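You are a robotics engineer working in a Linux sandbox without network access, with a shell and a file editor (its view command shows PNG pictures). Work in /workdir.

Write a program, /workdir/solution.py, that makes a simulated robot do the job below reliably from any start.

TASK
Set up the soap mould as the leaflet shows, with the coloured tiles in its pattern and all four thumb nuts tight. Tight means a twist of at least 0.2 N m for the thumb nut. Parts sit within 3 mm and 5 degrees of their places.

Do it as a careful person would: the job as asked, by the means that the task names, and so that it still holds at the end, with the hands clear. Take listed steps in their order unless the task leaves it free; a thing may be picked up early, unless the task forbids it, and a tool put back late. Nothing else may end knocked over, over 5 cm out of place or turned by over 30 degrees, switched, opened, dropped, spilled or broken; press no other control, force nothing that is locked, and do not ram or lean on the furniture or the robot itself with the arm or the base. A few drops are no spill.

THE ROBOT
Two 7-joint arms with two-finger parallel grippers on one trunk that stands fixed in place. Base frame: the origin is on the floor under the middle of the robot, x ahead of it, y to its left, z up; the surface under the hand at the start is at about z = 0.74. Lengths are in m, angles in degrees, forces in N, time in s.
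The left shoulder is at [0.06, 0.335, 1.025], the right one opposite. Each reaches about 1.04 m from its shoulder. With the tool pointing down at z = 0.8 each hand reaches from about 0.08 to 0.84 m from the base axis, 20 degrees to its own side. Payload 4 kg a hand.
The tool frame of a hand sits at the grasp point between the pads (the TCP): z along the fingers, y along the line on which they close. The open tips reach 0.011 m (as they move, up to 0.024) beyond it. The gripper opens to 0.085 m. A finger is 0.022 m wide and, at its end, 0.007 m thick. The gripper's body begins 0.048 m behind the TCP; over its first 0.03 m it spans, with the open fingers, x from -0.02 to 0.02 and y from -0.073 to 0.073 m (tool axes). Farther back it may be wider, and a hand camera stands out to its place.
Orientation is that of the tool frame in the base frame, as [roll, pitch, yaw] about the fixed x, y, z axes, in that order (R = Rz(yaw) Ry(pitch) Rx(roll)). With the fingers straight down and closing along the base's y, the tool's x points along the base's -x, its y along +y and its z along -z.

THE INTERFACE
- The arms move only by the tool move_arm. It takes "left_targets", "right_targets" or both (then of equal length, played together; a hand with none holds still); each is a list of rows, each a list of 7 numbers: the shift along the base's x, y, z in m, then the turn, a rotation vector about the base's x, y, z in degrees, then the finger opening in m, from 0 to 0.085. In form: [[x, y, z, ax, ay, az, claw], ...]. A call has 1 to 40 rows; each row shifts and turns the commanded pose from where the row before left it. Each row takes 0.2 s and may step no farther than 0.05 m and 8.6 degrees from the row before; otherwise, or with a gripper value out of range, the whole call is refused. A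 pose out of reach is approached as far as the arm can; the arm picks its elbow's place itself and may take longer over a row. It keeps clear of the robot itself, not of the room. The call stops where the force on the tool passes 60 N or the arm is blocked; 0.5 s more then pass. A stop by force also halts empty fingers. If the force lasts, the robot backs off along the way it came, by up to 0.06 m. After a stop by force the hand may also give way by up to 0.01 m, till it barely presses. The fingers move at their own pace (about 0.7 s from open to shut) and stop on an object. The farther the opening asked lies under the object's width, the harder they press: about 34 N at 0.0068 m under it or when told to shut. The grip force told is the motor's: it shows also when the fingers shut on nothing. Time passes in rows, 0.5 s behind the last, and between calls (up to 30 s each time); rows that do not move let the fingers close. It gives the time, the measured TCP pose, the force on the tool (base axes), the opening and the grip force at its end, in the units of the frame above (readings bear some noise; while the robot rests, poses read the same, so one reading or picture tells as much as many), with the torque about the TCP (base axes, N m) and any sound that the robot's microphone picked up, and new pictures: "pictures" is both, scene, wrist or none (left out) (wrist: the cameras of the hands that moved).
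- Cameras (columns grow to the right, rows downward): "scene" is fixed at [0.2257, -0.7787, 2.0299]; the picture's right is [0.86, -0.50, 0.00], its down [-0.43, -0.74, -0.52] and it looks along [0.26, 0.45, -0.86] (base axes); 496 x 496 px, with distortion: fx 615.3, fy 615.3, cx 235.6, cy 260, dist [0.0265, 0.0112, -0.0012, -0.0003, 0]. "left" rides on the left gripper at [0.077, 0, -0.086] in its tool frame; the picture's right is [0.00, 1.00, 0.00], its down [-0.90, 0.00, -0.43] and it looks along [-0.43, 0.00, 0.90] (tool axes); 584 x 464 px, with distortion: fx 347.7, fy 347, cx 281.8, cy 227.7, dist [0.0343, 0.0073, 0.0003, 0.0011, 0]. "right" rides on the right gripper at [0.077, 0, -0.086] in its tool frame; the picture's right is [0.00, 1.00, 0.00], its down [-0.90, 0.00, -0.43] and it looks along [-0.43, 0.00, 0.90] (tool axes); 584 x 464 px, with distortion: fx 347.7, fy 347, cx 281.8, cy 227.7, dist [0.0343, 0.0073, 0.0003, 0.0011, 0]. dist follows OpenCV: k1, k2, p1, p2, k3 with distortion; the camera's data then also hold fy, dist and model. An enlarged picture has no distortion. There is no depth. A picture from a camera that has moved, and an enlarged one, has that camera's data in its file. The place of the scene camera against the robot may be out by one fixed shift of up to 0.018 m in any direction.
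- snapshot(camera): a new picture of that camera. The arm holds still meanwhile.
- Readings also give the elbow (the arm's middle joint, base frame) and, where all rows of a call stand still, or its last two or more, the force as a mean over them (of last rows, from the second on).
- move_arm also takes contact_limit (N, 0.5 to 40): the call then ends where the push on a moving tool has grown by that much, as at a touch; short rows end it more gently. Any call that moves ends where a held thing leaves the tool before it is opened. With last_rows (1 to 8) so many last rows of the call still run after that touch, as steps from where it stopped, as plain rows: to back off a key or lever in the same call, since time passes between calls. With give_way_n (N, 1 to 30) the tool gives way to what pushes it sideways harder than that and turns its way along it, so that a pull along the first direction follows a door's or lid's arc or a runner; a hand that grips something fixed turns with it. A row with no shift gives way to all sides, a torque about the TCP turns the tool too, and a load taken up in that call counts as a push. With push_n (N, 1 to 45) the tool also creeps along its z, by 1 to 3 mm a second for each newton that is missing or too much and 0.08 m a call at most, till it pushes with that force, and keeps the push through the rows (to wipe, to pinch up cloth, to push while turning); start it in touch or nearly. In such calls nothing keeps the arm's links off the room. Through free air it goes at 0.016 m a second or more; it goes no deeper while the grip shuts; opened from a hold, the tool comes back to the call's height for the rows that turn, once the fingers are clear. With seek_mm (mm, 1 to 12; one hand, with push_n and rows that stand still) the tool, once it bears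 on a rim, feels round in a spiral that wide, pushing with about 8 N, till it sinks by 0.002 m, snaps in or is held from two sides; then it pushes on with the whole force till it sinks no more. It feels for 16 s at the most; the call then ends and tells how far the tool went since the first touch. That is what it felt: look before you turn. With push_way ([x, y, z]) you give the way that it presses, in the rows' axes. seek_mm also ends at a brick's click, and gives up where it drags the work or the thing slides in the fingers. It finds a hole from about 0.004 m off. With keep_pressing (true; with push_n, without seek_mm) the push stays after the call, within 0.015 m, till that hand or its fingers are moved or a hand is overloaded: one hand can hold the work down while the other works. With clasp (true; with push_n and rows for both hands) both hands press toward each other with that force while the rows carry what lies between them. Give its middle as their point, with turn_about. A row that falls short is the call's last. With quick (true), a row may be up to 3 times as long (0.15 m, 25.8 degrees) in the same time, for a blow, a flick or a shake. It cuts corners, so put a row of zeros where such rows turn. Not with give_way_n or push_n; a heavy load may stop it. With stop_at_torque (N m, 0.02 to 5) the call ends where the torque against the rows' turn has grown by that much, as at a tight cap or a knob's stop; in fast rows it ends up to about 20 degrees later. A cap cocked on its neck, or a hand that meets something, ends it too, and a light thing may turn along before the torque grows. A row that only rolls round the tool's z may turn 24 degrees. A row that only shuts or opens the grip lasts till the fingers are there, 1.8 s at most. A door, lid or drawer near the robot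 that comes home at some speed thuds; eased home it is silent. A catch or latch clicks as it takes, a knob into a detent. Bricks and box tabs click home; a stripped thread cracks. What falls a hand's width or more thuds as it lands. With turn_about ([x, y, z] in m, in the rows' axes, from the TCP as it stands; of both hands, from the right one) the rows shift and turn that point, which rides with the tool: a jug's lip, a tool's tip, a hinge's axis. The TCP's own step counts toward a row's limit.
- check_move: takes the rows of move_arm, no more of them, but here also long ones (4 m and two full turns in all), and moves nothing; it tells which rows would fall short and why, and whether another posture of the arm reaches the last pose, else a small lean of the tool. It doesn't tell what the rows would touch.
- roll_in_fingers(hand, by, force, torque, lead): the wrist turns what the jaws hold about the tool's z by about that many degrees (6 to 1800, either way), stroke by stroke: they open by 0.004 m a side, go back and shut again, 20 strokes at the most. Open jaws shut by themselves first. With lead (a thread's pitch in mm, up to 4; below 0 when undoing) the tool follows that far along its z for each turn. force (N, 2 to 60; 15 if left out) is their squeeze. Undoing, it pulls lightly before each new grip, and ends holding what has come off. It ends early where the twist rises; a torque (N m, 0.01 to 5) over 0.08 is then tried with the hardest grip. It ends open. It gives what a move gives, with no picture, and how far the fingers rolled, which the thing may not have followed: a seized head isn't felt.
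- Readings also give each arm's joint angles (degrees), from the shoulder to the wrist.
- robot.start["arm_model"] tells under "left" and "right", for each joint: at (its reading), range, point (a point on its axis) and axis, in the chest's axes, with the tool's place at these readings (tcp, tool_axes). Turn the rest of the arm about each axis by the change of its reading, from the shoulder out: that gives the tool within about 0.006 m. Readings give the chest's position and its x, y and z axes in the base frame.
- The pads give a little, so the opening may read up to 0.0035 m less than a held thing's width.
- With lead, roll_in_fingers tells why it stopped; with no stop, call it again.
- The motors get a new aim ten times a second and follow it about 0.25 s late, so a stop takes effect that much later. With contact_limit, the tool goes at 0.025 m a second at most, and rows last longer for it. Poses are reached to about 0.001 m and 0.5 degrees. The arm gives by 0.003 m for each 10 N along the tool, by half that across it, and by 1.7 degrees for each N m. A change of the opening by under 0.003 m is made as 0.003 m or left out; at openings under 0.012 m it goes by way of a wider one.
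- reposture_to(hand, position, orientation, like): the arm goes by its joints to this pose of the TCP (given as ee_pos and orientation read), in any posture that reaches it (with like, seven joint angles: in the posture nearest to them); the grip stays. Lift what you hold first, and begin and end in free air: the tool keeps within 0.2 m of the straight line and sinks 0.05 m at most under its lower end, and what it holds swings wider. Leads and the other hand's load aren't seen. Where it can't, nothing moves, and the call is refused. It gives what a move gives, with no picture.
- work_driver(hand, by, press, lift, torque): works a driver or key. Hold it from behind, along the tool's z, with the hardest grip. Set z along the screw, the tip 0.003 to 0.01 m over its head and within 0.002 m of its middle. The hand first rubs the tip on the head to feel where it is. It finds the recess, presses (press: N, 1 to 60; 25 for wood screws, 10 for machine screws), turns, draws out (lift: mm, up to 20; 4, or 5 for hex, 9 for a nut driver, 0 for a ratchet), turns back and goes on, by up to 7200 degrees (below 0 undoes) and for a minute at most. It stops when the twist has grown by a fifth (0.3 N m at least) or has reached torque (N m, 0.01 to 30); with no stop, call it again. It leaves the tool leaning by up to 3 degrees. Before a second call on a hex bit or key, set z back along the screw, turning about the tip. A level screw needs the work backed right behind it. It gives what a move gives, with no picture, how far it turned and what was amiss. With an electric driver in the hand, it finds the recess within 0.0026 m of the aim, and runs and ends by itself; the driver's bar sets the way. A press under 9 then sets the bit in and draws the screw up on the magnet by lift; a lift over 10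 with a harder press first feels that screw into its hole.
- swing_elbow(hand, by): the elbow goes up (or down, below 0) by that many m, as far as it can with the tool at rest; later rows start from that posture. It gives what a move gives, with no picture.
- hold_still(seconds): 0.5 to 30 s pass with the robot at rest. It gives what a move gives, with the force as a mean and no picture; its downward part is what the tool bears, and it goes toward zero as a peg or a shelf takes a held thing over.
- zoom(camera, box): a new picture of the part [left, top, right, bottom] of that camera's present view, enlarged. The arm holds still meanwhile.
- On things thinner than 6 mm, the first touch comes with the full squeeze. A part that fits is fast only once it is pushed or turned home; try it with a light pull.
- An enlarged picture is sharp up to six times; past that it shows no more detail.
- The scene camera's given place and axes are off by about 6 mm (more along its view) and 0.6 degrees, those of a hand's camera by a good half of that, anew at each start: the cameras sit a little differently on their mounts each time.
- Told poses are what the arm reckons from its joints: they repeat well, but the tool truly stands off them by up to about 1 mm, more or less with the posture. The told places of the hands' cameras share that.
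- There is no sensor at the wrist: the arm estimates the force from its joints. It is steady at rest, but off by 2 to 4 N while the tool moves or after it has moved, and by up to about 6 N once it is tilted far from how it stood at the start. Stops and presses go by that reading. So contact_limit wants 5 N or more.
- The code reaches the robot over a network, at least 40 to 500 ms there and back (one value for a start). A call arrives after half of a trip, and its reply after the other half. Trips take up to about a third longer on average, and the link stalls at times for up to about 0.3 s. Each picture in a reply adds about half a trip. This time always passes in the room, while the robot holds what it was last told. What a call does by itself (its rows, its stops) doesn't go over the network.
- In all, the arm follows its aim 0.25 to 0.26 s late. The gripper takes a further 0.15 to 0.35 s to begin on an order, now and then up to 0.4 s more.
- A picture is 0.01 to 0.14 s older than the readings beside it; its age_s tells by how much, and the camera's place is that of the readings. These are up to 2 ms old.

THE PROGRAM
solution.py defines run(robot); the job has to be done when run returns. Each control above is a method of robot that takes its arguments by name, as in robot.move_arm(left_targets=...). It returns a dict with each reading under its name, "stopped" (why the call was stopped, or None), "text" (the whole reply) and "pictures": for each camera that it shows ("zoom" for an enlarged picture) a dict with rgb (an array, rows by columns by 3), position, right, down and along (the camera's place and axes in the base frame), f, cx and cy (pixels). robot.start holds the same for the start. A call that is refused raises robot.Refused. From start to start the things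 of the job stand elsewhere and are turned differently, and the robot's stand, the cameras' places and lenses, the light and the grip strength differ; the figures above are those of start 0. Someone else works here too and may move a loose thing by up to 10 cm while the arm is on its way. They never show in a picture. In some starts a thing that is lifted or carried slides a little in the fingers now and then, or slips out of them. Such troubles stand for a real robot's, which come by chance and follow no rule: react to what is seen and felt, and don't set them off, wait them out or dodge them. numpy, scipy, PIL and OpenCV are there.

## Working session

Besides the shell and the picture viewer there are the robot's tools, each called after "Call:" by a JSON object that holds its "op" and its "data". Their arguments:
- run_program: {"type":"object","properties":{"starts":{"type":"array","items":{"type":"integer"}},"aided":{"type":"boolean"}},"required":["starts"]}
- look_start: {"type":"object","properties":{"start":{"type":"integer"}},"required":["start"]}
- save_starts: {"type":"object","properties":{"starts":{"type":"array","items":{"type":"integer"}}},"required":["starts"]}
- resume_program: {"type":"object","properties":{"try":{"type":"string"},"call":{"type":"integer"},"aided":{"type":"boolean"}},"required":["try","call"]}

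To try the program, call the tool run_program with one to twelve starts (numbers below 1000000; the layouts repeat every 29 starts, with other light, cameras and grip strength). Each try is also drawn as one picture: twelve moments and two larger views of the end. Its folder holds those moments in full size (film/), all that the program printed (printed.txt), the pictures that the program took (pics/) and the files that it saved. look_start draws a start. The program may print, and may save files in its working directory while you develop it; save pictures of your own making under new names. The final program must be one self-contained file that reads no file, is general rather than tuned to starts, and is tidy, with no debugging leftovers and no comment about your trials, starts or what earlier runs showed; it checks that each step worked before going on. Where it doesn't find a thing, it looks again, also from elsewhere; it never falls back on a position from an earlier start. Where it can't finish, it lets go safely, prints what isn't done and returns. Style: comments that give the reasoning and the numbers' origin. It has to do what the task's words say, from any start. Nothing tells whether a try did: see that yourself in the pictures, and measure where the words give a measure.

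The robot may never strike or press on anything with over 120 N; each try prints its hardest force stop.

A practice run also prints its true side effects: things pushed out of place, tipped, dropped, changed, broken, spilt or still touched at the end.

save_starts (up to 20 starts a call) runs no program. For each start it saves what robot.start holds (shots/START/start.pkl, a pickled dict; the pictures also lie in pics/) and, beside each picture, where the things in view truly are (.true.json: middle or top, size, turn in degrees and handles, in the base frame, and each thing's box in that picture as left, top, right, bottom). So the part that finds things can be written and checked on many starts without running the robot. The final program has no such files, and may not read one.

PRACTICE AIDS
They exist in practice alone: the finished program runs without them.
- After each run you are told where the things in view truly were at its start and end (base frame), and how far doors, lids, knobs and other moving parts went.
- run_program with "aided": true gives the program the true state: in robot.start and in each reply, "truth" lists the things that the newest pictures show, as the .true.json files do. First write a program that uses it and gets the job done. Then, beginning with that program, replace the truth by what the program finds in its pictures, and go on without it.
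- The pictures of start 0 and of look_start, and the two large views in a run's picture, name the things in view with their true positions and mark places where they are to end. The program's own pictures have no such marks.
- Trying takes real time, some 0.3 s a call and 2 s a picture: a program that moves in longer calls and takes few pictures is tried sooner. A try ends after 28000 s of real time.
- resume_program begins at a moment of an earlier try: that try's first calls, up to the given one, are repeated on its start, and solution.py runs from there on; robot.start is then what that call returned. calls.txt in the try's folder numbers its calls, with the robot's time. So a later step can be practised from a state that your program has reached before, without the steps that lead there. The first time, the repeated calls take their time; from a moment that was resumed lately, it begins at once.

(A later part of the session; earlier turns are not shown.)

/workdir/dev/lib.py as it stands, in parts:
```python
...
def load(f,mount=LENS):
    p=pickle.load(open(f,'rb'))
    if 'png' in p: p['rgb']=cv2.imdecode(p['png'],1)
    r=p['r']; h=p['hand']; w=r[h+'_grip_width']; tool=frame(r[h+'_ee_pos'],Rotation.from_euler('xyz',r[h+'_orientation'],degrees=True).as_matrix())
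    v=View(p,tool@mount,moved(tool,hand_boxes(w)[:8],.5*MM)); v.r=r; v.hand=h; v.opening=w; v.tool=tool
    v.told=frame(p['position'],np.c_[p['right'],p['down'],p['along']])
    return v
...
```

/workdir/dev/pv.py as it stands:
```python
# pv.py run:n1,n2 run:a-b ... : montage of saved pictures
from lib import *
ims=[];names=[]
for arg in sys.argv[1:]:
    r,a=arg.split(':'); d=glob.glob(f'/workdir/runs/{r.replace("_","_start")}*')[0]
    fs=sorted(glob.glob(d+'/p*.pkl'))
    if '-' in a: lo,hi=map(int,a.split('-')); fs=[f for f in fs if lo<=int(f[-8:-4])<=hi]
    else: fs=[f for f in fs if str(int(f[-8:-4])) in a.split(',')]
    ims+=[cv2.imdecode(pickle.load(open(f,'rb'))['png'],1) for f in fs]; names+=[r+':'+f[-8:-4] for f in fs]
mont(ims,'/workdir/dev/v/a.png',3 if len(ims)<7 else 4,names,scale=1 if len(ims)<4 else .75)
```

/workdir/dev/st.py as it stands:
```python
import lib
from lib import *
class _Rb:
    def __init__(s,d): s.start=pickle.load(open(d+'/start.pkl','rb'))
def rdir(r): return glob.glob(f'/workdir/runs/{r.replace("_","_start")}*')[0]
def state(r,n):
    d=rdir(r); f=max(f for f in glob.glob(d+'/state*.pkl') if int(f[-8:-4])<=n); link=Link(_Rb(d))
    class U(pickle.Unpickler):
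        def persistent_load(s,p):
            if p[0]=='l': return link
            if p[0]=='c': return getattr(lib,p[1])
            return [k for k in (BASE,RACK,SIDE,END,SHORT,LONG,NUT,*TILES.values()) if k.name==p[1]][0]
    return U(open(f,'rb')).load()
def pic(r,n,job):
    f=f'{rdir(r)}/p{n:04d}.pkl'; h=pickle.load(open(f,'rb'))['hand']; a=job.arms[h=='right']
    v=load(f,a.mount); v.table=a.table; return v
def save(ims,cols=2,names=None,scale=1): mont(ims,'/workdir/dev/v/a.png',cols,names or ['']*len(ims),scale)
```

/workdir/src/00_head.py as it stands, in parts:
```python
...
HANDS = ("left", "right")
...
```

View /workdir/dev/v/a.png

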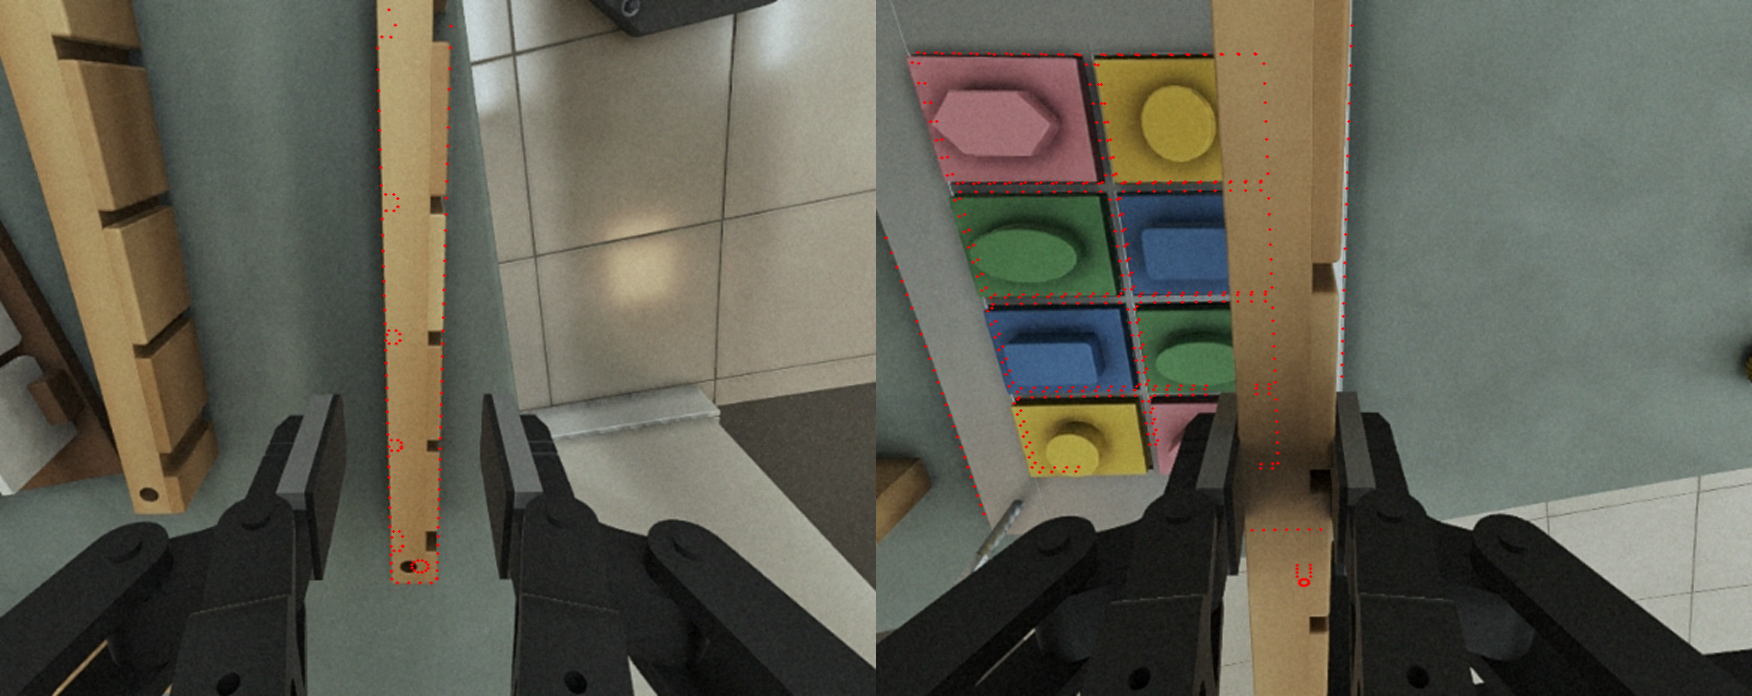

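```bash
cd /workdir; dev/lg 020_44 268 281 200;  grep -h "^27[0-9] " runs/020_start44/calls.log | grep -o "q7=[-0-9.]*" | tr '\n' ' '; echo; dev/lg 020_49 215 223 200; grep -h "^2[12][0-9] " runs/020_start49/calls.log | grep -o "q7=[-0-9.]*" | tr '\n' ' '; echo; dev/lg 020_49 147 159 200
```

```text
268 t=599.3 snapshot {camera: left} -> [0.5088, 0.1277, 0.9259] [162.5, 9.2, 88.8] F[1.2, 0.9, -1.3] w0.0852 g0.1 
   # seated yellow tile [0.42, 0.8, 0.98, 1.93, 0.74, 0.12] 0.9438 409
   # checkpoint 268
   # ===== pick grooved side left 0 True 0.02
269 t=606.3 {left: 27} -> [0.366, 0.46, 0.8581] [-180.0, -0.2, -84.9] F[0.2, -0.2, -0.3] w0.0343 g0.1 
270 t=606.3 snapshot {camera: left} -> [0.366, 0.46, 0.8581] [-180.0, -0.2, -84.9] F[0.2, -0.2, -0.3] w0.0343 g0.1 
   # sight [-0.05, -0.97, 0.0, 0.0, 0.0, -0.08] 1.0
271 t=608.1 {left: 1} -> [0.3663, 0.4607, 0.8169] [179.9, -0.3, -84.9] F[1.2, -0.4, -0.9] w0.0343 g0.1  
272 t=610.3 {left: 1, contact_limit: 10} -> [0.3656, 0.4613, 0.7818] [179.5, 0.0, -84.9] F[-0.4, -0.4, 0.0] w0.0343 g0.1  
273 t=612.0 {left: 1} -> [0.3657, 0.4615, 0.7821] [179.6, 0.0, -84.9] F[-0.1, -0.4, 0.0] w0.0201 g43.6 
   # grip 0.0201 [-0.57, 0.28, 0.1, -0.4, 0.0, -0.02]
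274 t=613.5 {left: 3} -> [0.3656, 0.4619, 0.803] [179.6, 0.1, -84.8] F[1.4, -0.6, -2.9] w0.0201 g44.1  
275 t=617.8 {left: 17} -> [0.5247, 0.0458, 0.9022] [180.0, 0.1, -29.0] F[0.5, -0.8, -1.8] w0.0201 g44.1  {left hand out of reach, approached as far as the arm can: row 14 (row 14: joint 1 at its end (
   # TROUBLE the left arm did not get to its goal
   # set down grooved side [0.38, 0.14, 0.74] 90.0
276 t=622.1 {left: 17} -> [0.3806, 0.1395, 0.8765] [179.9, -0.2, 90.1] F[0.0, -0.4, -1.6] w0.0201 g43.8 
277 t=623.5 {left: 2} -> [0.3801, 0.1387, 0.8062] [179.9, -0.2, 90.0] F[-0.2, -0.6, -2.3] w0.0201 g44.1  
278 t=626.3 {left: 11, contact_limit: 8} -> [0.3801, 0.1389, 0.786] [180.0, -0.2, 90.0] F[2.1, -1.0, -0.7] w0.0201 g43.7 stopped in row 10 (left hand): the force on the tool changed by as much as was 
   # touch [-0.53, 0.1, -3.9, -0.0, 0.2, 0.0]
279 t=627.8 {left: 1} -> [0.3801, 0.1388, 0.786] [180.0, -0.2, 90.0] F[2.3, -1.2, -0.7] w0.0343 g0.0 
280 t=629.2 {left: 3} -> [0.3806, 0.1392, 0.8588] [179.9, -0.2, 90.0] F[1.1, 0.4, -0.3] w0.0343 g0.1  
281 t=629.2 snapshot {camera: left} -> [0.3806, 0.1392, 0.8588] [179.9, -0.2, 90.0] F[1.1, 0.4, -0.3] w0.0343 g0.1 
   # stands [0.16, -0.48, 0.0, 0.0, 0.0, -0.1] 0.9854
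   # ===== pick grooved side left 0 True 0.02
q7=40.0 q7=36.7 q7=33.7 q7=33.7 q7=35.6 q7=-44.8 q7=-165.6 q7=-173.5 q7=-175.7 q7=-175.7 
215 t=419.0 snapshot {camera: left} -> [0.7004, 0.205, 0.9035] [165.1, 13.4, 118.3] F[-3.6, -0.3, -0.3] w0.0851 g0.0 
   #     flips end board [0.98]
   # inspect end board [-1.02, -0.96, 0.0, -0.0, 0.0, -0.02] 0.984 [-0.0, -0.0, 1.0, 0.74]
   #     flips end board [0.99]
   # inspect end board [-0.07, 0.15, 0.0, 0.0, -0.0, 0.04] 0.9851 [0.0, -0.0, 1.0, 0.74]
   # ===== pick end board left 24 True 0.01
216 t=422.1 {left: 10} -> [0.7604, 0.1829, 0.8613] [179.9, 24.0, 87.7] F[-1.1, -1.0, 1.5] w0.0244 g0.0 
217 t=422.1 snapshot {camera: left} -> [0.7604, 0.1829, 0.8613] [179.9, 24.0, 87.7] F[-1.1, -1.0, 1.5] w0.0244 g0.0 
   # sight [-0.81, 0.47, 0.0, -0.0, 0.0, -0.17] 1.0
218 t=423.4 {left: 1} -> [0.7594, 0.1839, 0.8189] [-180.0, 24.0, 87.8] F[0.8, -1.4, -0.3] w0.0244 g0.0  {stops so far: 1, the hardest at 60 N}
219 t=425.4 {left: 1, contact_limit: 10} -> [0.7601, 0.1814, 0.7843] [179.9, 24.1, 87.2] F[0.0, 0.3, 2.6] w0.0244 g0.0  {stops so far: 1, the hardest at 60 N}
220 t=426.6 {left: 1} -> [0.7599, 0.1818, 0.7846] [179.9, 24.0, 87.2] F[-0.1, -1.2, 2.4] w0.01 g35.6 
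   # grip 0.01 [-0.89, 0.26, 0.07, 0.04, -0.0, 0.3]
221 t=427.8 {left: 3} -> [0.7602, 0.1822, 0.8053] [179.9, 24.0, 87.2] F[-1.2, -1.8, -0.8] w0.01 g36.0  {stops so far: 1, the hardest at 60 N}
222 t=430.2 {left: 40} -> [0.7521, 0.1732, 0.9037] [179.4, 23.9, 77.5] F[-0.2, -1.6, -0.6] w0.01 g36.1  {left hand out of reach, approached as far as the arm can: row 5 (row 5: joint 4 at its end (1 i
   # TROUBLE the left arm did not get to its goal
   # set down end board [0.64, 0.2, 0.74] 120.0
223 t=433.4 {left: 10} -> [0.6379, 0.2027, 0.8802] [-180.0, 23.8, 119.9] F[-0.8, -2.0, 0.1] w0.01 g35.6 
q7=130.6 q7=130.6 q7=22.9 q7=22.9 q7=-87.6 q7=-87.6 q7=-78.0 q7=-78.0 q7=-74.4 q7=-72.4 q7=-72.3 q7=-73.6 q7=-85.7 q7=-75.3 q7=-68.6 q7=-66.6 q7=-66.5 q7=-73.5 q7=-73.5 q7=70.2 
147 t=284.8 snapshot {camera: left} -> [0.5161, 0.104, 0.9265] [162.2, 10.1, 88.4] F[-0.9, -2.1, 0.8] w0.0847 g0.0 
   # seated blue tile [0.17, 0.48, 0.59, 1.01, 1.07, 0.76] 0.9422 450
   # checkpoint 147
   # ===== pick yellow tile right 0 True 0.024
148 t=291.4 {left: 28} -> [0.3812, 0.4985, 1.0803] [179.8, -0.2, -89.9] F[-2.2, -1.4, 0.1] w0.0847 g0.2 
149 t=294.0 {right: 10} -> [0.638, -0.4738, 0.8584] [179.9, -0.1, 78.7] F[-1.0, -0.8, 0.0] w0.0381 g0.1 
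150 t=294.0 snapshot {camera: right} -> [0.638, -0.4738, 0.8584] [179.9, -0.1, 78.7] F[-1.0, -0.8, 0.0] w0.0381 g0.1 
   # sight [-1.14, 0.01, 0.0, 0.0, 0.0, -0.04] 0.9483
151 t=295.3 {right: 2} -> [0.6371, -0.4751, 0.8083] [180.0, 0.3, 78.2] F[-2.2, -0.2, -0.4] w0.0381 g0.0  
152 t=297.3 {right: 1, contact_limit: 10} -> [0.6369, -0.4749, 0.7725] [-179.9, 0.3, 78.2] F[-1.6, -1.0, 0.9] w0.0381 g0.1  
153 t=298.5 {right: 1} -> [0.6368, -0.4742, 0.7721] [-179.8, 0.2, 78.3] F[-1.8, 0.9, -0.9] w0.0241 g35.2 stopped in row 1 (right hand): the force on the tool passed its limit at 60 N (the readings are
   # TROUBLE the right arm was stopped: stopped in row 1 (right hand): the force on the tool passed its limit at 60 N (the readings are from after the stop)
154 t=306.0 {right: 34} -> [0.5194, -0.5023, 0.9886] [-160.8, 5.5, -119.3] F[0.3, 1.0, -0.1] w0.0851 g0.0 
155 t=306.0 snapshot {camera: right} -> [0.5194, -0.5023, 0.9886] [-160.8, 5.5, -119.3] F[0.3, 1.0, -0.1] w0.0851 g0.0 
156 t=310.4 {right: 18} -> [0.6009, -0.4529, 1.0122] [174.8, -19.3, 0.9] F[-1.8, -0.6, 0.4] w0.0851 g0.0 
157 t=310.4 snapshot {camera: right} -> [0.6009, -0.4529, 1.0122] [174.8, -19.3, 0.9] F[-1.8, -0.6, 0.4] w0.0851 g0.0 
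158 t=314.9 {right: 18} -> [0.5213, -0.405, 0.9799] [165.4, 13.5, 118.2] F[0.2, 0.3, -0.8] w0.0851 g0.1 
159 t=314.9 snapshot {camera: right} -> [0.5213, -0.405, 0.9799] [165.4, 13.5, 118.2] F[0.2, 0.3, -0.8] w0.0851 g0.1 
   #     flips yellow tile [1.0]
   #   found yellow tile 0.9156 0.996 [0.64, -0.47, 0.74]
   # ===== pick yellow tile right 0 True 0.024
```

```bash
cd /workdir; grep "^27[5-7] " runs/020_start44/calls.log | cut -c1-900; grep "^22[12] " runs/020_start49/calls.log | cut -c1-900; grep -n "275\|276" runs/020_start44/calls.txt | cut -c1-400 | head -5
```

```text
275 t=617.8 move_arm {'left_targets': 17} -> [0.5247, 0.0458, 0.9022] [180.0, 0.1, -29.0] F[0.5, -0.8, -1.8] T[0.03, 0.15, -0.05] w0.0201 g44.1 q7=-44.8  {'left hand out of reach, approached as far as the arm can': 'row 14 (row 14: joint 1 at its end (1 is at the shoulder); short by 0.045 m and 5.0 degrees)'}
276 t=622.1 move_arm {'left_targets': 17} -> [0.3806, 0.1395, 0.8765] [179.9, -0.2, 90.1] F[0.0, -0.4, -1.6] T[0.09, -0.03, 0.01] w0.0201 g43.8 q7=-165.6  {'left_mean force': [-0.07, -0.56, -1.81], 'right_mean force': [0.46, 0.71, 0.57]}
277 t=623.5 move_arm {'left_targets': 2} -> [0.3801, 0.1387, 0.8062] [179.9, -0.2, 90.0] F[-0.2, -0.6, -2.3] T[0.1, 0.02, 0.07] w0.0201 g44.1 q7=-173.5  
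221 t=427.8 move_arm {'left_targets': 3} -> [0.7602, 0.1822, 0.8053] [179.9, 24.0, 87.2] F[-1.2, -1.8, -0.8] T[0.35, -0.09, -0.02] w0.01 g36.0 q7=-73.6  {'stops so far': '1, the hardest at 60 N'}
222 t=430.2 move_arm {'left_targets': 40} -> [0.7521, 0.1732, 0.9037] [179.4, 23.9, 77.5] F[-0.2, -1.6, -0.6] T[0.23, -0.05, -0.1] w0.01 g36.1 q7=-85.7  {'left hand out of reach, approached as far as the arm can': 'row 5 (row 5: joint 4 at its end (1 is at the shoulder); short by 0.003 m and 4.0 degrees)', 'stops so far': '1, the hardest at 60 N'}
275:275 617.8 s move_arm
276:276 622.1 s move_arm
```

```bash
cd /workdir/dev; python - <<'E'
from st import *
s=pickle.load(open('/workdir/runs/020_start44/start.pkl','rb'))
for h in HANDS:
    m=s['arm_model'][h]
    print(h, {k:v for k,v in m.items() if k!='joints'})
    for j in m.get('joints',[]): print(j)
print([k for k in s])
import re
for r in ('020_44','020_29','020_49','020_35'):
  print(r)
  for f in sorted(glob.glob(rdir(r)+'/p*.pkl')):
    p=pickle.load(open(f,'rb')); R=p['r']
    if p['hand']=='left' and (r=='020_44' or R['left_ee_pos'][1]<0.06) and int(f[-8:-4])<300: print(f[-8:-4],R['left_ee_pos'],R['left_orientation'],R['left_joint angles'],R['left_elbow'])
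E
```

```text
left {'at': [-9.91, 23.17, -31.12, 90.58, 12.54, 69.69, 156.49], 'range': [[-175.0, 175.0], [-126.0, 126.0], [-175.0, 175.0], [2.0, 145.0], [-175.0, 175.0], [-117.0, 117.0], [-175.0, 175.0]], 'point': [[0.06, 0.33, -0.1284], [0.0591, 0.3353, 0.0], [0.1395, 0.3558, 0.1934], [0.219, 0.3642, 0.3881], [0.3962, 0.2802, 0.3173], [0.4873, 0.2404, 0.2806], [0.4874, 0.2402, 0.1132]], 'axis': [[0.0, 0.0, -1.0], [-0.172, 0.9851, 0.0], [0.3875, 0.0677, 0.9194], [0.3208, 0.9251, -0.2033], [0.8603, -0.3744, -0.346], [0.3992, 0.9168, 0.0004], [0.0012, 0.0, -1.0]], 'slides': [False, False, False, False, False, False, False], 'tcp': [0.4876, 0.2402, -0.0289], 'tool_axes': [[-1.0, 0.0003, -0.0012], [0.0003, 1.0, 0.0], [0.0012, 0.0, -1.0]]}
right {'at': [-7.14, 33.61, -44.62, 82.61, 23.89, 73.55, 140.6], 'range': [[-175.0, 175.0], [-126.0, 126.0], [-175.0, 175.0], [2.0, 145.0], [-175.0, 175.0], [-117.0, 117.0], [-175.0, 175.0]], 'point': [[0.06, -0.33, -0.1284], [0.0593, -0.3353, 0.0], [0.1741, -0.3561, 0.1752], [0.2865, -0.3657, 0.3529], [0.4377, -0.2337, 0.2963], [0.516, -0.169, 0.2662], [0.5158, -0.1689, 0.0988]], 'axis': [[0.0, 0.0, 1.0], [0.1244, 0.9922, 0.0], [-0.5492, 0.0688, -0.8328], [-0.492, 0.779, 0.3888], [-0.7405, -0.6092, 0.2836], [-0.6352, 0.7723, 0.0004], [0.0007, 0.0, 1.0]], 'slides': [False, False, False, False, False, False, False], 'tcp': [0.5157, -0.1689, -0.0433], 'tool_axes': [[-1.0, -0.0006, 0.0007], [-0.0006, 1.0, 0.0], [-0.0007, 0.0, -1.0]]}
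['stopped', 'text', 'time_s', 'left_ee_pos', 'left_orientation', 'left_contact_force', 'left_ft_torque', 'left_grip_width', 'left_grip_force', 'left_joint angles', 'left_elbow', 'right_ee_pos', 'right_orientation', 'right_contact_force', 'right_ft_torque', 'right_grip_width', 'right_grip_force', 'right_joint angles', 'right_elbow', 'chest position', 'chest axes', 'pictures', 'arm_model']
020_44
0003 [0.599, 0.5169, 1.0594] [-179.9, -12.3, -90.0] [-28.6, 42.4, -9.3, 43.3, -5.2, 99.0, 110.8] [0.306, 0.47, 1.3359]
0005 [0.6005, 0.2874, 1.0606] [179.9, -11.8, -90.1] [-8.3, 33.4, -12.2, 59.7, -5.1, 87.2, 88.5] [0.2869, 0.369, 1.377]
0007 [0.5999, 0.0574, 1.0596] [179.9, -11.8, -90.1] [16.6, 39.8, -11.1, 48.4, -3.7, 87.5, 65.2] [0.319, 0.2591, 1.3491]
0130 [0.4843, 0.0843, 0.9238] [-162.6, 10.3, -148.1] [15.3, 21.8, -19.8, 109.9, 17.3, 30.3, 103.6] [0.21, 0.2948, 1.4161]
0132 [0.5307, 0.0863, 0.9391] [-179.1, -19.9, -30.1] [35.4, 23.4, 11.4, 102.0, -9.0, 35.3, 10.7] [0.1999, 0.2369, 1.4099]
0134 [0.5085, 0.1261, 0.9246] [161.9, 9.2, 88.5] [54.2, 23.6, 41.6, 111.2, -34.3, 34.7, -82.0] [0.1662, 0.1939, 1.4091]
0136 [0.4361, 0.1068, 0.9627] [-142.7, -15.8, -95.5] [80.1, 6.5, 50.0, 136.5, 39.6, -0.7, 18.2] [0.0761, 0.2801, 1.4421]
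0138 [0.5608, 0.0991, 1.013] [-177.9, -19.7, -30.4] [34.1, 21.4, 13.4, 90.0, -7.2, 49.6, 11.3] [0.1911, 0.248, 1.4161]
0140 [0.5177, 0.1805, 0.9859] [161.7, 8.1, 88.7] [48.4, 16.3, 41.1, 106.6, -22.8, 43.4, -86.0] [0.1458, 0.243, 1.4271]
0142 [0.563, 0.102, 0.9152] [-178.2, -19.9, -30.3] [28.4, 27.8, 6.3, 99.6, -6.4, 32.9, 11.4] [0.236, 0.2409, 1.3969]
0144 [0.5067, 0.1151, 0.8881] [-142.6, -15.3, -95.2] [37.1, 23.4, 13.7, 132.5, 14.6, -15.8, 48.0] [0.1978, 0.233, 1.4101]
0146 [0.5519, 0.1222, 0.9084] [161.7, 8.1, 88.7] [52.4, 31.1, 43.9, 104.7, -40.7, 37.8, -76.9] [0.201, 0.1591, 1.3829]
0167 [0.4835, 0.0852, 0.9241] [-162.7, 10.5, -148.5] [33.4, 20.0, 4.0, 110.8, -1.6, 29.1, 121.5] [0.1842, 0.255, 1.4201]
0169 [0.5307, 0.0874, 0.9387] [-179.4, -20.1, -30.3] [51.7, 25.6, 35.1, 102.9, -27.5, 38.3, 27.5] [0.18, 0.1892, 1.4031]
0171 [0.5082, 0.127, 0.9237] [162.4, 9.3, 88.7] [67.4, 31.2, 64.1, 111.3, -51.1, 44.6, -66.9] [0.154, 0.1279, 1.3819]
0192 [0.4839, 0.0848, 0.9241] [-163.0, 10.5, -148.5] [48.3, 20.9, 23.4, 110.9, -16.1, 30.7, 134.9] [0.1659, 0.2199, 1.4171]
0194 [0.5304, 0.0862, 0.9405] [-179.1, -19.7, -30.2] [64.3, 30.7, 55.1, 102.8, -41.8, 44.9, 39.2] [0.1622, 0.136, 1.384]
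0196 [0.5079, 0.1276, 0.9259] [162.4, 9.1, 88.8] [73.7, 40.3, 79.8, 111.3, -62.0, 56.1, -58.2] [0.1481, 0.0669, 1.342]
0198 [0.5212, 0.1184, 1.0131] [-178.3, -20.1, -30.4] [68.6, 22.7, 61.9, 99.6, -31.4, 52.4, 33.7] [0.1289, 0.1771, 1.4109]
0200 [0.3957, 0.1247, 0.9614] [-142.8, -15.4, -95.2] [139.7, 4.9, 110.2, 142.8, 24.9, -0.8, 33.9] [0.037, 0.292, 1.444]
0202 [0.4758, 0.1994, 0.9867] [162.0, 8.3, 88.6] [152.1, -10.7, 134.5, 113.8, 7.0, 39.3, -110.4] [0.1329, 0.35, 1.4389]
0204 [0.6003, 0.5164, 1.0584] [-180.0, -12.2, -90.2] [132.0, -56.7, 98.8, 44.8, 47.1, 107.4, 87.4] [0.302, 0.58, 1.261]
0206 [0.6012, 0.2879, 1.0604] [179.9, -12.1, -90.0] [145.7, -50.3, 99.6, 61.6, 39.9, 95.3, 60.7] [0.3312, 0.5001, 1.298]
0208 [0.5997, 0.0575, 1.0592] [179.9, -12.0, -90.0] [175.3, -52.9, 103.9, 50.8, 44.3, 94.7, 42.7] [0.392, 0.3438, 1.2841]
0218 [0.5214, 0.1199, 0.9235] [-178.1, -19.8, -30.2] [162.5, -32.3, 123.0, 108.6, 47.4, 40.4, -34.2] [0.2751, 0.3819, 1.3829]
0220 [0.4661, 0.1327, 0.8947] [-142.8, -15.8, -95.2] [157.3, -31.3, 118.9, 140.7, 127.2, 33.7, -55.9] [0.263, 0.399, 1.387]
0222 [0.511, 0.1408, 0.9171] [161.6, 8.1, 88.3] [159.1, -30.5, 123.2, 112.6, 46.7, 36.9, -152.1] [0.2611, 0.3901, 1.39]
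0240 [0.4846, 0.0845, 0.9246] [-162.9, 10.5, -148.6] [158.6, -53.3, 90.3, 111.8, 73.7, 67.2, 58.3] [0.3751, 0.4411, 1.2812]
0242 [0.5309, 0.0872, 0.9392] [-179.4, -20.0, -30.1] [160.8, -41.5, 108.3, 103.3, 57.9, 53.0, -43.6] [0.324, 0.407, 1.344]
0244 [0.5084, 0.1267, 0.9245] [162.2, 8.9, 88.7] [168.0, -25.7, 135.7, 111.0, 32.5, 33.5, -141.0] [0.238, 0.3511, 1.4061]
0264 [0.4843, 0.0841, 0.9253] [-162.9, 10.5, -148.7] [158.6, -52.6, 90.9, 111.8, 73.2, 66.5, 58.6] [0.3719, 0.439, 1.2861]
0266 [0.5311, 0.0859, 0.9399] [-179.4, -19.9, -30.2] [161.0, -41.5, 108.3, 103.0, 57.8, 53.2, -43.4] [0.3239, 0.406, 1.344]
0268 [0.5088, 0.1277, 0.9259] [162.5, 9.2, 88.8] [167.1, -25.8, 135.1, 110.7, 31.7, 33.9, -140.1] [0.2379, 0.354, 1.4059]
0270 [0.366, 0.46, 0.8581] [-180.0, -0.2, -84.9] [102.9, -59.9, 87.2, 124.8, 63.1, 75.3, 40.0] [0.1522, 0.679, 1.241]
0281 [0.3806, 0.1392, 0.8588] [179.9, -0.2, 90.0] [164.0, -40.9, 113.3, 117.5, 47.7, 54.7, -166.7] [0.3251, 0.391, 1.3471]
0283 [0.4312, 0.3482, 0.8589] [-179.8, 0.0, 88.3] [128.5, -44.7, 108.0, 117.6, 51.5, 58.7, -135.6] [0.252, 0.5501, 1.3278]
020_29
0007 [0.5994, 0.0573, 1.059] [-179.8, -11.9, -89.7] [20.1, 38.7, -2.3, 49.8, -9.5, 86.8, 68.0] [0.309, 0.2451, 1.353]
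0184 [0.568, -0.0809, 0.8766] [179.9, -0.3, -13.9] [44.6, 55.7, 15.8, 49.1, -13.4, 76.3, -18.4] [0.3119, 0.0889, 1.26]
0193 [0.5639, -0.0796, 0.8762] [-179.9, 0.4, -13.0] [45.1, 55.8, 17.0, 49.3, -14.5, 77.0, -19.0] [0.3101, 0.0868, 1.26]
0214 [0.5656, -0.0823, 0.8781] [179.9, 0.2, -13.5] [44.4, 55.8, 14.9, 48.5, -12.8, 77.1, -19.4] [0.3132, 0.0901, 1.26]
0223 [0.5654, -0.0805, 0.8775] [-179.9, 0.2, -13.2] [44.2, 55.7, 14.5, 48.7, -12.2, 77.0, -19.9] [0.3139, 0.091, 1.2601]
0244 [0.5657, -0.0812, 0.8761] [179.9, -0.1, -12.9] [43.7, 55.5, 13.0, 49.4, -11.0, 75.9, -20.7] [0.3149, 0.0942, 1.262]
0250 [0.5644, -0.0798, 0.8761] [179.9, 0.2, -13.4] [43.4, 55.4, 12.4, 49.4, -10.6, 76.2, -20.3] [0.316, 0.095, 1.2621]
0271 [0.5661, -0.0803, 0.8785] [179.8, 0.2, -13.3] [42.9, 55.5, 11.4, 48.7, -9.8, 76.6, -20.8] [0.3181, 0.097, 1.2619]
0279 [0.565, -0.0807, 0.8782] [-180.0, 0.3, -13.6] [42.9, 55.5, 10.9, 48.7, -9.4, 76.7, -20.9] [0.3182, 0.0979, 1.2621]
0298 [0.5668, -0.0817, 0.8771] [180.0, -0.1, -13.4] [42.9, 55.6, 10.7, 48.7, -9.0, 76.3, -21.2] [0.319, 0.0969, 1.2621]
020_49
0007 [0.6008, 0.0577, 1.0593] [179.7, -11.9, -90.1] [14.8, 40.4, -15.5, 48.0, -0.9, 87.6, 63.9] [0.3239, 0.266, 1.347]
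0111 [0.786, 0.0421, 0.861] [179.8, -23.9, -1.5] [39.9, 63.8, 44.7, 48.6, -37.3, 55.4, -6.9] [0.3559, 0.0921, 1.2069]
0117 [0.6068, 0.0441, 0.8693] [-179.8, -24.0, 41.0] [67.3, 60.0, 63.2, 73.6, -32.7, 61.2, -54.0] [0.2099, -0.005, 1.2299]
0123 [0.6068, 0.0431, 0.8598] [-179.7, -25.5, 41.1] [68.1, 61.2, 63.2, 74.1, -32.3, 59.7, -55.3] [0.2071, -0.0121, 1.2223]
0182 [0.5186, -0.0028, 0.8781] [-179.9, -0.4, -48.9] [62.5, 51.4, 54.4, 76.1, -41.8, 72.7, 42.0] [0.2201, 0.0389, 1.2829]
0192 [0.5176, -0.0036, 0.8579] [180.0, 0.0, -48.7] [61.8, 52.3, 52.0, 77.1, -41.5, 70.1, 41.7] [0.2261, 0.0381, 1.278]
0236 [0.6357, -0.0284, 0.8773] [180.0, -0.2, 41.2] [47.0, 66.6, 59.7, 39.1, -52.3, 90.8, -55.3] [0.3309, 0.052, 1.1869]
0248 [0.6369, -0.0292, 0.8597] [-179.7, 0.1, 41.3] [46.7, 67.8, 58.2, 39.2, -51.8, 89.4, -55.4] [0.3349, 0.051, 1.1789]
0290 [0.6033, 0.0088, 0.8775] [179.8, -0.1, 41.0] [51.3, 59.2, 55.1, 57.7, -45.4, 81.6, -47.8] [0.2937, 0.051, 1.236]
020_35
0007 [0.5999, 0.0569, 1.0592] [-179.9, -12.0, -89.9] [13.1, 40.4, -19.9, 48.8, 2.2, 86.8, 62.1] [0.3249, 0.274, 1.347]
0042 [0.5209, 0.0315, 0.8584] [-179.9, 0.2, -100.7] [25.2, 43.4, -13.9, 79.6, 11.4, 58.4, 59.3] [0.323, 0.2119, 1.3319]
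0048 [0.7024, 0.045, 0.8675] [180.0, 0.0, 0.0] [25.3, 67.2, 8.0, 24.7, -7.3, 88.3, -22.0] [0.4128, 0.169, 1.1869]
0055 [0.704, 0.0441, 0.8559] [179.9, 1.6, -0.4] [24.5, 70.8, 7.3, 18.6, -7.5, 92.2, -21.9] [0.4239, 0.1699, 1.1619]
0057 [0.5448, -0.1231, 0.8583] [180.0, 0.2, -9.7] [44.9, 58.6, 5.9, 45.4, -5.3, 76.3, -30.8] [0.3178, 0.0799, 1.2429]
0239 [0.7064, 0.0139, 0.8791] [179.8, -12.0, -88.7] [15.9, 66.3, -25.2, 29.2, 12.3, 81.3, 62.0] [0.4309, 0.2309, 1.196]
0249 [0.7101, 0.0125, 0.8607] [179.9, -12.0, -89.7] [16.0, 67.9, -24.7, 29.0, 12.0, 80.0, 63.4] [0.435, 0.2281, 1.1859]
0263 [0.638, -0.0863, 0.8791] [179.9, -11.9, 0.3] [40.9, 57.4, 6.0, 45.4, 2.4, 68.0, -39.0] [0.3321, 0.102, 1.2512]
0272 [0.6373, -0.0872, 0.8607] [179.9, -12.0, 0.3] [41.1, 58.2, 6.1, 47.1, 2.4, 65.4, -39.5] [0.3329, 0.0989, 1.246]
```

```bash
cd /workdir; tail -qn1 runs/020_start*/calls.log; dev/lg 020_49 370 394 140 | grep -v "^[0-9].*snapshot"; echo ...; dev/lg 020_49 566 585 140 | grep -v "^[0-9].*snapshot"; grep "# seated thumb" runs/020_start*/calls.log
```

```text
   # real time 863.27
   # real time 1696.23
   # real time 617.28
   # real time 1669.93
   # base [2.22, 1.03, 0.1, 0.0, 0.0, 1.34] 0.8865 793
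   # ===== pick thumb nut right 0 True 0.026
371 t=715.8 {right: 10} -> [0.4787, -0.4116, 0.8593] [-179.9, -0.3, -11.7] F[-0.7, 1.5, -2.7] w0.04 g0.0 
   # sight [-0.7, 0.6, 0.0, 0.0, 0.0, 0.0] 0.9863
373 t=717.1 {right: 2} -> [0.4784, -0.4128, 0.8039] [179.9, 0.2, -11.7] F[-0.7, 1.9, -0.3] w0.04 g0.0  {stops so far: 1, the hardest at 60 N
374 t=719.1 {right: 1, contact_limit: 10} -> [0.4789, -0.4128, 0.7683] [180.0, 0.2, -11.7] F[-0.6, -0.6, 0.2] w0.04 g0.1  {stops so far: 1, 
375 t=720.4 {right: 1} -> [0.4787, -0.4128, 0.7696] [180.0, 0.2, -11.7] F[-0.1, 0.3, 0.0] w0.0252 g35.7 
   # grip 0.0252 [0.13, 0.24, -0.69, 0.0, -0.2, 0.26]
376 t=721.6 {right: 3} -> [0.4788, -0.4128, 0.7891] [180.0, 0.2, -11.6] F[-2.7, 0.4, -3.0] w0.0252 g36.0  {stops so far: 1, the hardest at 6
377 t=725.5 {right: 15} -> [0.7166, -0.1017, 0.8649] [179.9, 0.0, 12.7] F[-0.9, 1.1, -1.7] w0.0252 g36.0 
   # in hand [0.32, 0.59, -0.4, 0.0, 0.0, 0.0] 0.9841
   # base [0.09, -0.34, -0.02, 0.0, 0.0, 0.27] 0.8612 425
379 t=726.9 {right: 2} -> [0.7178, -0.1016, 0.8532] [-180.0, -0.1, 12.7] F[-1.6, 0.7, -1.0] w0.0252 g35.4  {stops so far: 1, the hardest at 
380 t=727.9 {right: 2} -> [0.7178, -0.1015, 0.8531] [179.9, -0.1, 13.2] F[-1.4, 0.7, -1.4] w0.0252 g35.8  {stops so far: 1, the hardest at 6
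381 t=728.9 {right: 2} -> [0.717, -0.1005, 0.8542] [179.9, -0.1, 13.2] F[-1.2, 0.9, -1.6] w0.0252 g35.8  {stops so far: 1, the hardest at 60
382 t=730.0 {right: 2} -> [0.717, -0.1006, 0.854] [179.9, -0.1, 13.2] F[-1.2, 1.3, -1.5] w0.0252 g36.0  {stops so far: 1, the hardest at 60 
383 t=733.9 {right: 15, contact_limit: 7} -> [0.7174, -0.1004, 0.8346] [179.9, -0.1, 13.2] F[0.7, 0.7, 1.2] w0.0252 g35.5 stopped in row 15 
   # land True -0.8144 [0.7, 0.7, 1.2]
384 t=738.4 {right: 19} -> [0.719, -0.1002, 0.8345] [-179.8, 0.3, 12.7] F[0.8, -0.5, 4.4] w0.0252 g35.5  {stops so far: 1, the hardest at 60
   # swept -0.9084 3.9 [0.8, -0.5, 4.4]
385 t=740.3 {right: 9, contact_limit: 10} -> [0.7188, -0.1005, 0.8345] [-179.8, 0.6, 12.7] F[0.2, -0.1, -1.0] w0.0252 g36.0 stopped in row 7
   # bottom True 9.4 [0.2, -0.1, -1.0]
386 t=741.8 {right: 4} -> [0.7166, -0.101, 0.8653] [180.0, 0.0, 12.7] F[0.2, 0.6, -1.3] w0.0252 g35.4 
   # in hand [-0.1, -0.23, 0.34, 0.0, 0.0, 0.0] 0.9841
   # base [-0.18, -0.13, 0.09, 0.0, 0.0, 0.02] 0.8555 422
388 t=743.1 {right: 2} -> [0.7171, -0.1007, 0.8526] [-180.0, 0.0, 13.2] F[0.2, 0.4, 0.2] w0.0252 g36.1  {stops so far: 1, the hardest at 60 
389 t=744.2 {right: 2} -> [0.7179, -0.1016, 0.8537] [180.0, 0.0, 12.7] F[-0.6, 0.6, -1.0] w0.0252 g35.6  {stops so far: 1, the hardest at 60
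390 t=745.2 {right: 2} -> [0.7178, -0.1015, 0.8538] [180.0, 0.0, 12.7] F[-0.6, 0.6, -0.9] w0.0252 g36.3  {stops so far: 1, the hardest at 60
391 t=746.2 {right: 2} -> [0.7171, -0.1007, 0.8525] [-180.0, 0.0, 13.2] F[-0.6, -0.8, -1.3] w0.0252 g36.0  {stops so far: 1, the hardest at 
392 t=749.7 {right: 14, contact_limit: 7} -> [0.7173, -0.1007, 0.8345] [-180.0, 0.0, 13.2] F[-0.8, -1.0, 5.0] w0.0252 g35.9  {stops so far: 
   # land False -0.6613 [-0.8, -1.0, 5.0]
393 t=754.9 {right: 23} -> [0.7188, -0.0996, 0.8346] [180.0, -0.4, 13.3] F[0.9, -0.2, 6.9] w0.0252 g35.2  {stops so far: 1, the hardest at 6
   # swept -0.5645 3.79 [0.9, -0.2, 6.9]
394 t=756.9 {right: 10, contact_limit: 10} -> [0.718, -0.1002, 0.8344] [180.0, 0.0, 13.2] F[0.6, 0.3, 1.0] w0.0252 g36.0 stopped in row 7 (r
   # bottom True 9.54 [0.6, 0.3, 1.0]
   # TROUBLE the thumb nut does not go in
   # set down thumb nut [0.5, -0.22, 0.74] 30.0
...
   # stands [-0.3, 0.45, 0.0, 0.0, 0.0, 0.0] 0.9868
   # ===== pick thumb nut right 0 True 0.026
567 t=1164.9 {right: 9} -> [0.4591, -0.1393, 0.8583] [179.8, -0.1, 30.0] F[-0.5, 0.1, -1.0] w0.0396 g0.0 
   # sight [0.31, -0.25, 0.0, 0.0, 0.0, 0.0] 0.9589
569 t=1166.3 {right: 2} -> [0.4605, -0.1394, 0.8035] [179.8, -0.1, 30.0] F[-1.4, 0.1, -1.8] w0.0396 g0.1  {stops so far: 1, the hardest at 6
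570 t=1168.3 {right: 1, contact_limit: 10} -> [0.4599, -0.141, 0.7692] [179.8, -0.1, 29.9] F[-1.3, 1.2, 0.0] w0.0396 g0.0  {stops so far: 1,
571 t=1169.6 {right: 1} -> [0.4599, -0.141, 0.7694] [179.8, -0.1, 29.9] F[-1.3, 1.4, 0.3] w0.0255 g36.5 
   # grip 0.0255 [-0.69, 0.98, -0.49, -0.2, 0.1, 0.1]
572 t=1171.5 {right: 3} -> [0.4592, -0.1409, 0.7884] [179.8, -0.1, 29.9] F[1.8, 0.9, -2.1] w0.0255 g35.9  {stops so far: 1, the hardest at 6
573 t=1174.6 {right: 12} -> [0.4613, -0.04, 0.8643] [180.0, 0.1, 73.2] F[1.1, 0.6, -0.2] w0.0255 g35.3 
   # in hand [-0.19, -0.19, 0.09, 0.0, 0.0, 0.0] 1.0
   # base [0.69, -0.66, 0.55, 0.0, 0.0, 0.09] 0.8845 883
575 t=1176.2 {right: 2} -> [0.4607, -0.039, 0.8535] [-180.0, 0.1, 73.7] F[0.6, 1.4, 0.5] w0.0255 g35.2  {stops so far: 1, the hardest at 60 
576 t=1177.2 {right: 2} -> [0.4615, -0.04, 0.852] [-180.0, 0.1, 73.6] F[1.0, 1.2, 0.2] w0.0255 g36.2  {stops so far: 1, the hardest at 60 N}
577 t=1178.3 {right: 2} -> [0.4618, -0.0385, 0.8531] [180.0, 0.1, 73.7] F[0.9, 1.0, -1.2] w0.0255 g35.9  {stops so far: 1, the hardest at 60
578 t=1179.3 {right: 2} -> [0.4609, -0.0393, 0.8529] [180.0, 0.0, 73.6] F[1.0, 1.8, -0.4] w0.0255 g35.7  {stops so far: 1, the hardest at 60
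579 t=1182.9 {right: 15, contact_limit: 7} -> [0.4611, -0.0384, 0.8344] [179.9, 0.1, 73.6] F[-1.1, -0.9, 4.8] w0.0255 g35.9  {stops so far: 
   # land False -0.4637 [-1.1, -0.9, 4.8]
580 t=1187.0 {right: 17} -> [0.4622, -0.0389, 0.8344] [-179.9, -0.4, 73.6] F[-1.0, -0.9, 6.4] w0.0255 g35.8  {stops so far: 1, the hardest a
   # swept -0.4595 4.79 [-1.0, -0.9, 6.4]
581 t=1189.3 {right: 10, contact_limit: 10} -> [0.463, -0.0359, 0.8305] [180.0, -0.7, 73.6] F[-2.1, 0.9, -0.4] w0.0252 g36.3 stopped in row 
   # bottom True 5.94 [-2.1, 0.9, -0.4]
582 t=1192.6 {right: 10, stop_at_torque: 0.25} -> [0.4637, -0.0344, 0.8327] [180.0, 0.7, -110.9] F[0.1, 3.5, 0.4] w0.0252 g35.9  {stops so f
   # stroke 0 140.6 140.6 None [0.0, 0.0, 0.01] 0.0252 [0.17, -0.11, -0.03]
583 t=1193.8 {right: 1} -> [0.4635, -0.0361, 0.8312] [180.0, 0.7, -110.9] F[-0.7, 1.5, -1.5] w0.0363 g0.1 
584 t=1194.8 {right: 1} -> [0.4633, -0.0363, 0.8258] [179.7, 0.3, -110.9] F[-1.2, 1.1, 0.0] w0.0363 g0.1  {stops so far: 1, the hardest at 6
585 t=1199.9 {right: 13} -> [0.4614, -0.0394, 0.8252] [-179.6, 0.2, 144.9] F[-3.8, -4.8, 1.3] w0.0056 g35.0  {stops so far: 1, the hardest a
runs/020_start35/calls.log:   # seated thumb nut [-1.05, -0.51, -1.18, -0.43, -0.57, 0.0] 0.9459 74
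runs/020_start35/calls.log:   # seated thumb nut [5.05, 0.98, -1.27, -0.65, 1.15, -0.0] 0.6164 73
runs/020_start49/calls.log:   # seated thumb nut [-0.23, -1.54, 2.73, 0.06, -0.23, 0.0] 0.9595 74
runs/020_start49/calls.log:   # seated thumb nut [-0.04, -0.15, 0.63, 0.3, 0.6, -0.0] 0.9589 73
runs/020_start49/calls.log:   # seated thumb nut [0.18, 0.05, 1.65, -0.77, 0.14, 0.0] 0.96 75
runs/020_start49/calls.log:   # seated thumb nut [3.41, 3.09, -3.49, -0.95, 0.48, -0.0] 0.7162 74
```

```bash
cd /workdir; grep -h "# land\|# swept\|# bottom\|pick thumb\|# in hand\|# base\|TROUBLE" runs/020_start49/calls.log | awk '/pick thumb/{f=1} f' | cut -c1-100 | sed -n 12,60p;  grep -h "# land\|# swept\|# bottom\|pick thumb\|# in hand\|# base\|TROUBLE" runs/020_start35/calls.log | awk '/pick thumb/{f=1} f' | cut -c1-100| head -30; dev/lg 020_49 407 416 120; grep "^58[2-9] " runs/020_start49/calls.log | cut -c100-400; cd dev; python pv.py 020_49:378,387,407,574
```

```text
   # TROUBLE the thumb nut does not go in
   # ===== pick thumb nut right 0 True 0.026
   # in hand [0.05, 0.53, -0.63, 0.0, 0.0, 0.0] 0.9714
   # base [0.19, 0.7, -0.19, 0.0, 0.0, -0.22] 0.9077 509
   # land False -0.9482 [-0.9, -0.5, 4.4]
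   # swept -0.9482 4.01 [-1.6, -0.5, 7.8]
   # bottom True 6.95 [0.0, -0.5, 2.0]
   # ===== pick thumb nut right 0 True 0.026
   # in hand [-0.68, 0.07, -0.5, 0.0, 0.0, 0.0] 0.9545
   # base [-0.56, -1.43, -0.11, 0.0, 0.0, 0.53] 0.8658 760
   # land False -2.9 [-0.9, 0.2, -0.5]
   # swept -4.7 0.2915 [-3.2, -1.1, 0.8]
   # bottom True 5.6 [-1.1, 0.0, 1.4]
   # ===== pick thumb nut right 0 True 0.026
   # in hand [-1.16, 0.69, -1.03, 0.0, 0.0, 0.0] 1.0
   # base [0.19, 0.05, -0.21, 0.0, 0.0, 0.15] 0.9636 769
   # land False -1.73 [0.4, 1.0, 3.5]
   # swept -5.32 -0.8798 [-2.0, -1.2, 1.0]
   # bottom True 4.98 [-2.1, -1.4, 1.7]
   # ===== pick thumb nut right 24 True 0.026
   # ===== pick thumb nut right 0 True 0.026
   # in hand [-0.19, -0.19, 0.09, 0.0, 0.0, 0.0] 1.0
   # base [0.69, -0.66, 0.55, 0.0, 0.0, 0.09] 0.8845 883
   # land False -0.4637 [-1.1, -0.9, 4.8]
   # swept -0.4595 4.79 [-1.0, -0.9, 6.4]
   # bottom True 5.94 [-2.1, 0.9, -0.4]
   # ===== pick thumb nut right 0 True 0.026
   # in hand [1.66, 1.01, -1.79, 0.0, 0.0, 0.0] 0.8939
   # base [1.26, 0.82, -1.51, 0.0, 0.0, 0.24] 0.9077 607
   # land False -1.65 [-2.6, -3.7, 0.6]
   # swept -4.95 0.6338 [-2.0, -5.1, -2.4]
   # bottom True 5.04 [-1.1, -3.2, -1.0]
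   # ===== pick thumb nut right 0 True 0.026
   # in hand [-1.74, -0.91, -2.95, 0.0, 0.0, 0.0] 0.9706
   # base [0.55, -0.02, 0.7, 0.0, 0.0, 0.65] 0.8382 587
   # land False -2.61 [-3.5, -1.4, 4.6]
   # swept -2.73 2.76 [0.4, 0.6, 6.4]
   # bottom True 5.06 [-0.5, -1.1, 0.1]
   # TROUBLE no hand can bring the thumb nut to where it is needed
   # TROUBLE no hand can bring the thumb nut to where it is needed
   # TROUBLE no hand can bring the thumb nut to where it is needed
   # TROUBLE no hand can bring the thumb nut to where it is needed
   # TROUBLE no hand can bring the thumb nut to where it is needed
   # TROUBLE no hand can bring the thumb nut to where it is needed
   # TROUBLE no hand can bring the thumb nut to where it is needed
407 t=781.3 {right: 13} -> [0.717, -0.1011, 0.8644] [180.0, -0.3, 42.9] F[-0.7, -0.9, 1.6] w0.0259 g35.9 
408 t=781.3 snapshot {camera: right} -> [0.717, -0.1011, 0.8644] [180.0, -0.3, 42.9] F[-0.7, -0.9, 1.6] w0.0259 g35.9 
   # in hand [0.05, 0.53, -0.63, 0.0, 0.0, 0.0] 0.9714
   # base [0.19, 0.7, -0.19, 0.0, 0.0, -0.22] 0.9077 509
409 t=782.7 {right: 2} -> [0.7173, -0.1023, 0.854] [-180.0, 0.2, 42.9] F[0.7, 0.7, 0.3] w0.0259 g36.3  {stops so far: 1,
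410 t=783.7 {right: 2} -> [0.7162, -0.1011, 0.8537] [180.0, 0.2, 42.4] F[1.5, 1.2, -0.4] w0.0259 g35.9  {stops so far: 1
411 t=784.8 {right: 2} -> [0.7167, -0.1025, 0.8532] [180.0, 0.2, 42.4] F[1.5, 1.3, -0.2] w0.0259 g35.8  {stops so far: 1
412 t=785.8 {right: 2} -> [0.7164, -0.1022, 0.8537] [-180.0, -0.3, 42.9] F[0.8, 0.3, -1.0] w0.0259 g35.8  {stops so far:
413 t=789.5 {right: 15, contact_limit: 7} -> [0.7162, -0.1013, 0.8348] [179.9, -0.3, 42.9] F[-0.9, -0.5, 4.4] w0.0259 g3
   # land False -0.9482 [-0.9, -0.5, 4.4]
414 t=793.5 {right: 17} -> [0.7166, -0.1013, 0.8348] [179.9, -0.3, 42.9] F[-1.6, -0.5, 7.8] w0.0259 g36.0  {stops so far
   # swept -0.9482 4.01 [-1.6, -0.5, 7.8]
415 t=796.1 {right: 9, contact_limit: 10} -> [0.7177, -0.1005, 0.8324] [179.7, -0.5, 42.9] F[0.0, -0.5, 2.0] w0.0259 g36
   # bottom True 6.95 [0.0, -0.5, 2.0]
416 t=799.6 {right: 9, stop_at_torque: 0.25} -> [0.7147, -0.1047, 0.8323] [-179.5, 0.3, -131.2] F[-2.6, -2.0, 1.6] w0.02
   # stroke 0 157.8 157.8 None [-0.0, -0.0, 0.01] 0.0259 [-0.34, 0.67, 0.0]
80.0, 0.7, -110.9] F[0.1, 3.5, 0.4] T[0.17, -0.11, -0.03] w0.0252 g35.9 q7=-106.0  {'stops so far': '1, the hardest at 60 N'}
, 1.5, -1.5] T[-0.16, 0.02, -0.04] w0.0363 g0.1 q7=-105.6  {'left_mean force': [0.23, -0.63, 0.7], 'right_mean force': [-0.56, 2.24, -0.56], 'stops so far': '1, the hardest at 60 N'}
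, 1.1, 0.0] T[-0.14, -0.03, 0.16] w0.0363 g0.1 q7=-105.7  {'stops so far': '1, the hardest at 60 N'}
8, -4.8, 1.3] T[-0.2, 0.29, 0.06] w0.0056 g35.0 q7=69.4  {'stops so far': '1, the hardest at 60 N'}
79.8, -0.4, -74.9] F[-3.3, -5.6, -2.1] T[-0.13, 0.0, 0.2] w0.0056 g34.7 q7=-70.0  {'stops so far': '1, the hardest at 60 N'}
, 2.9, -1.2] T[-0.28, 0.04, 0.27] w0.0359 g0.1 q7=-70.4  {'left_mean force': [0.35, -1.2, 0.69], 'right_mean force': [-0.31, 2.8, -0.44], 'stops so far': '1, the hardest at 60 N'}
 1.4, -0.8] T[-0.1, -0.03, 0.16] w0.0359 g0.0 q7=-69.9  {'stops so far': '1, the hardest at 60 N'}
7, -2.5, -1.4] T[-0.19, 0.12, 0.01] w0.0056 g35.4 q7=65.6  {'stops so far': '1, the hardest at 60 N'}
```

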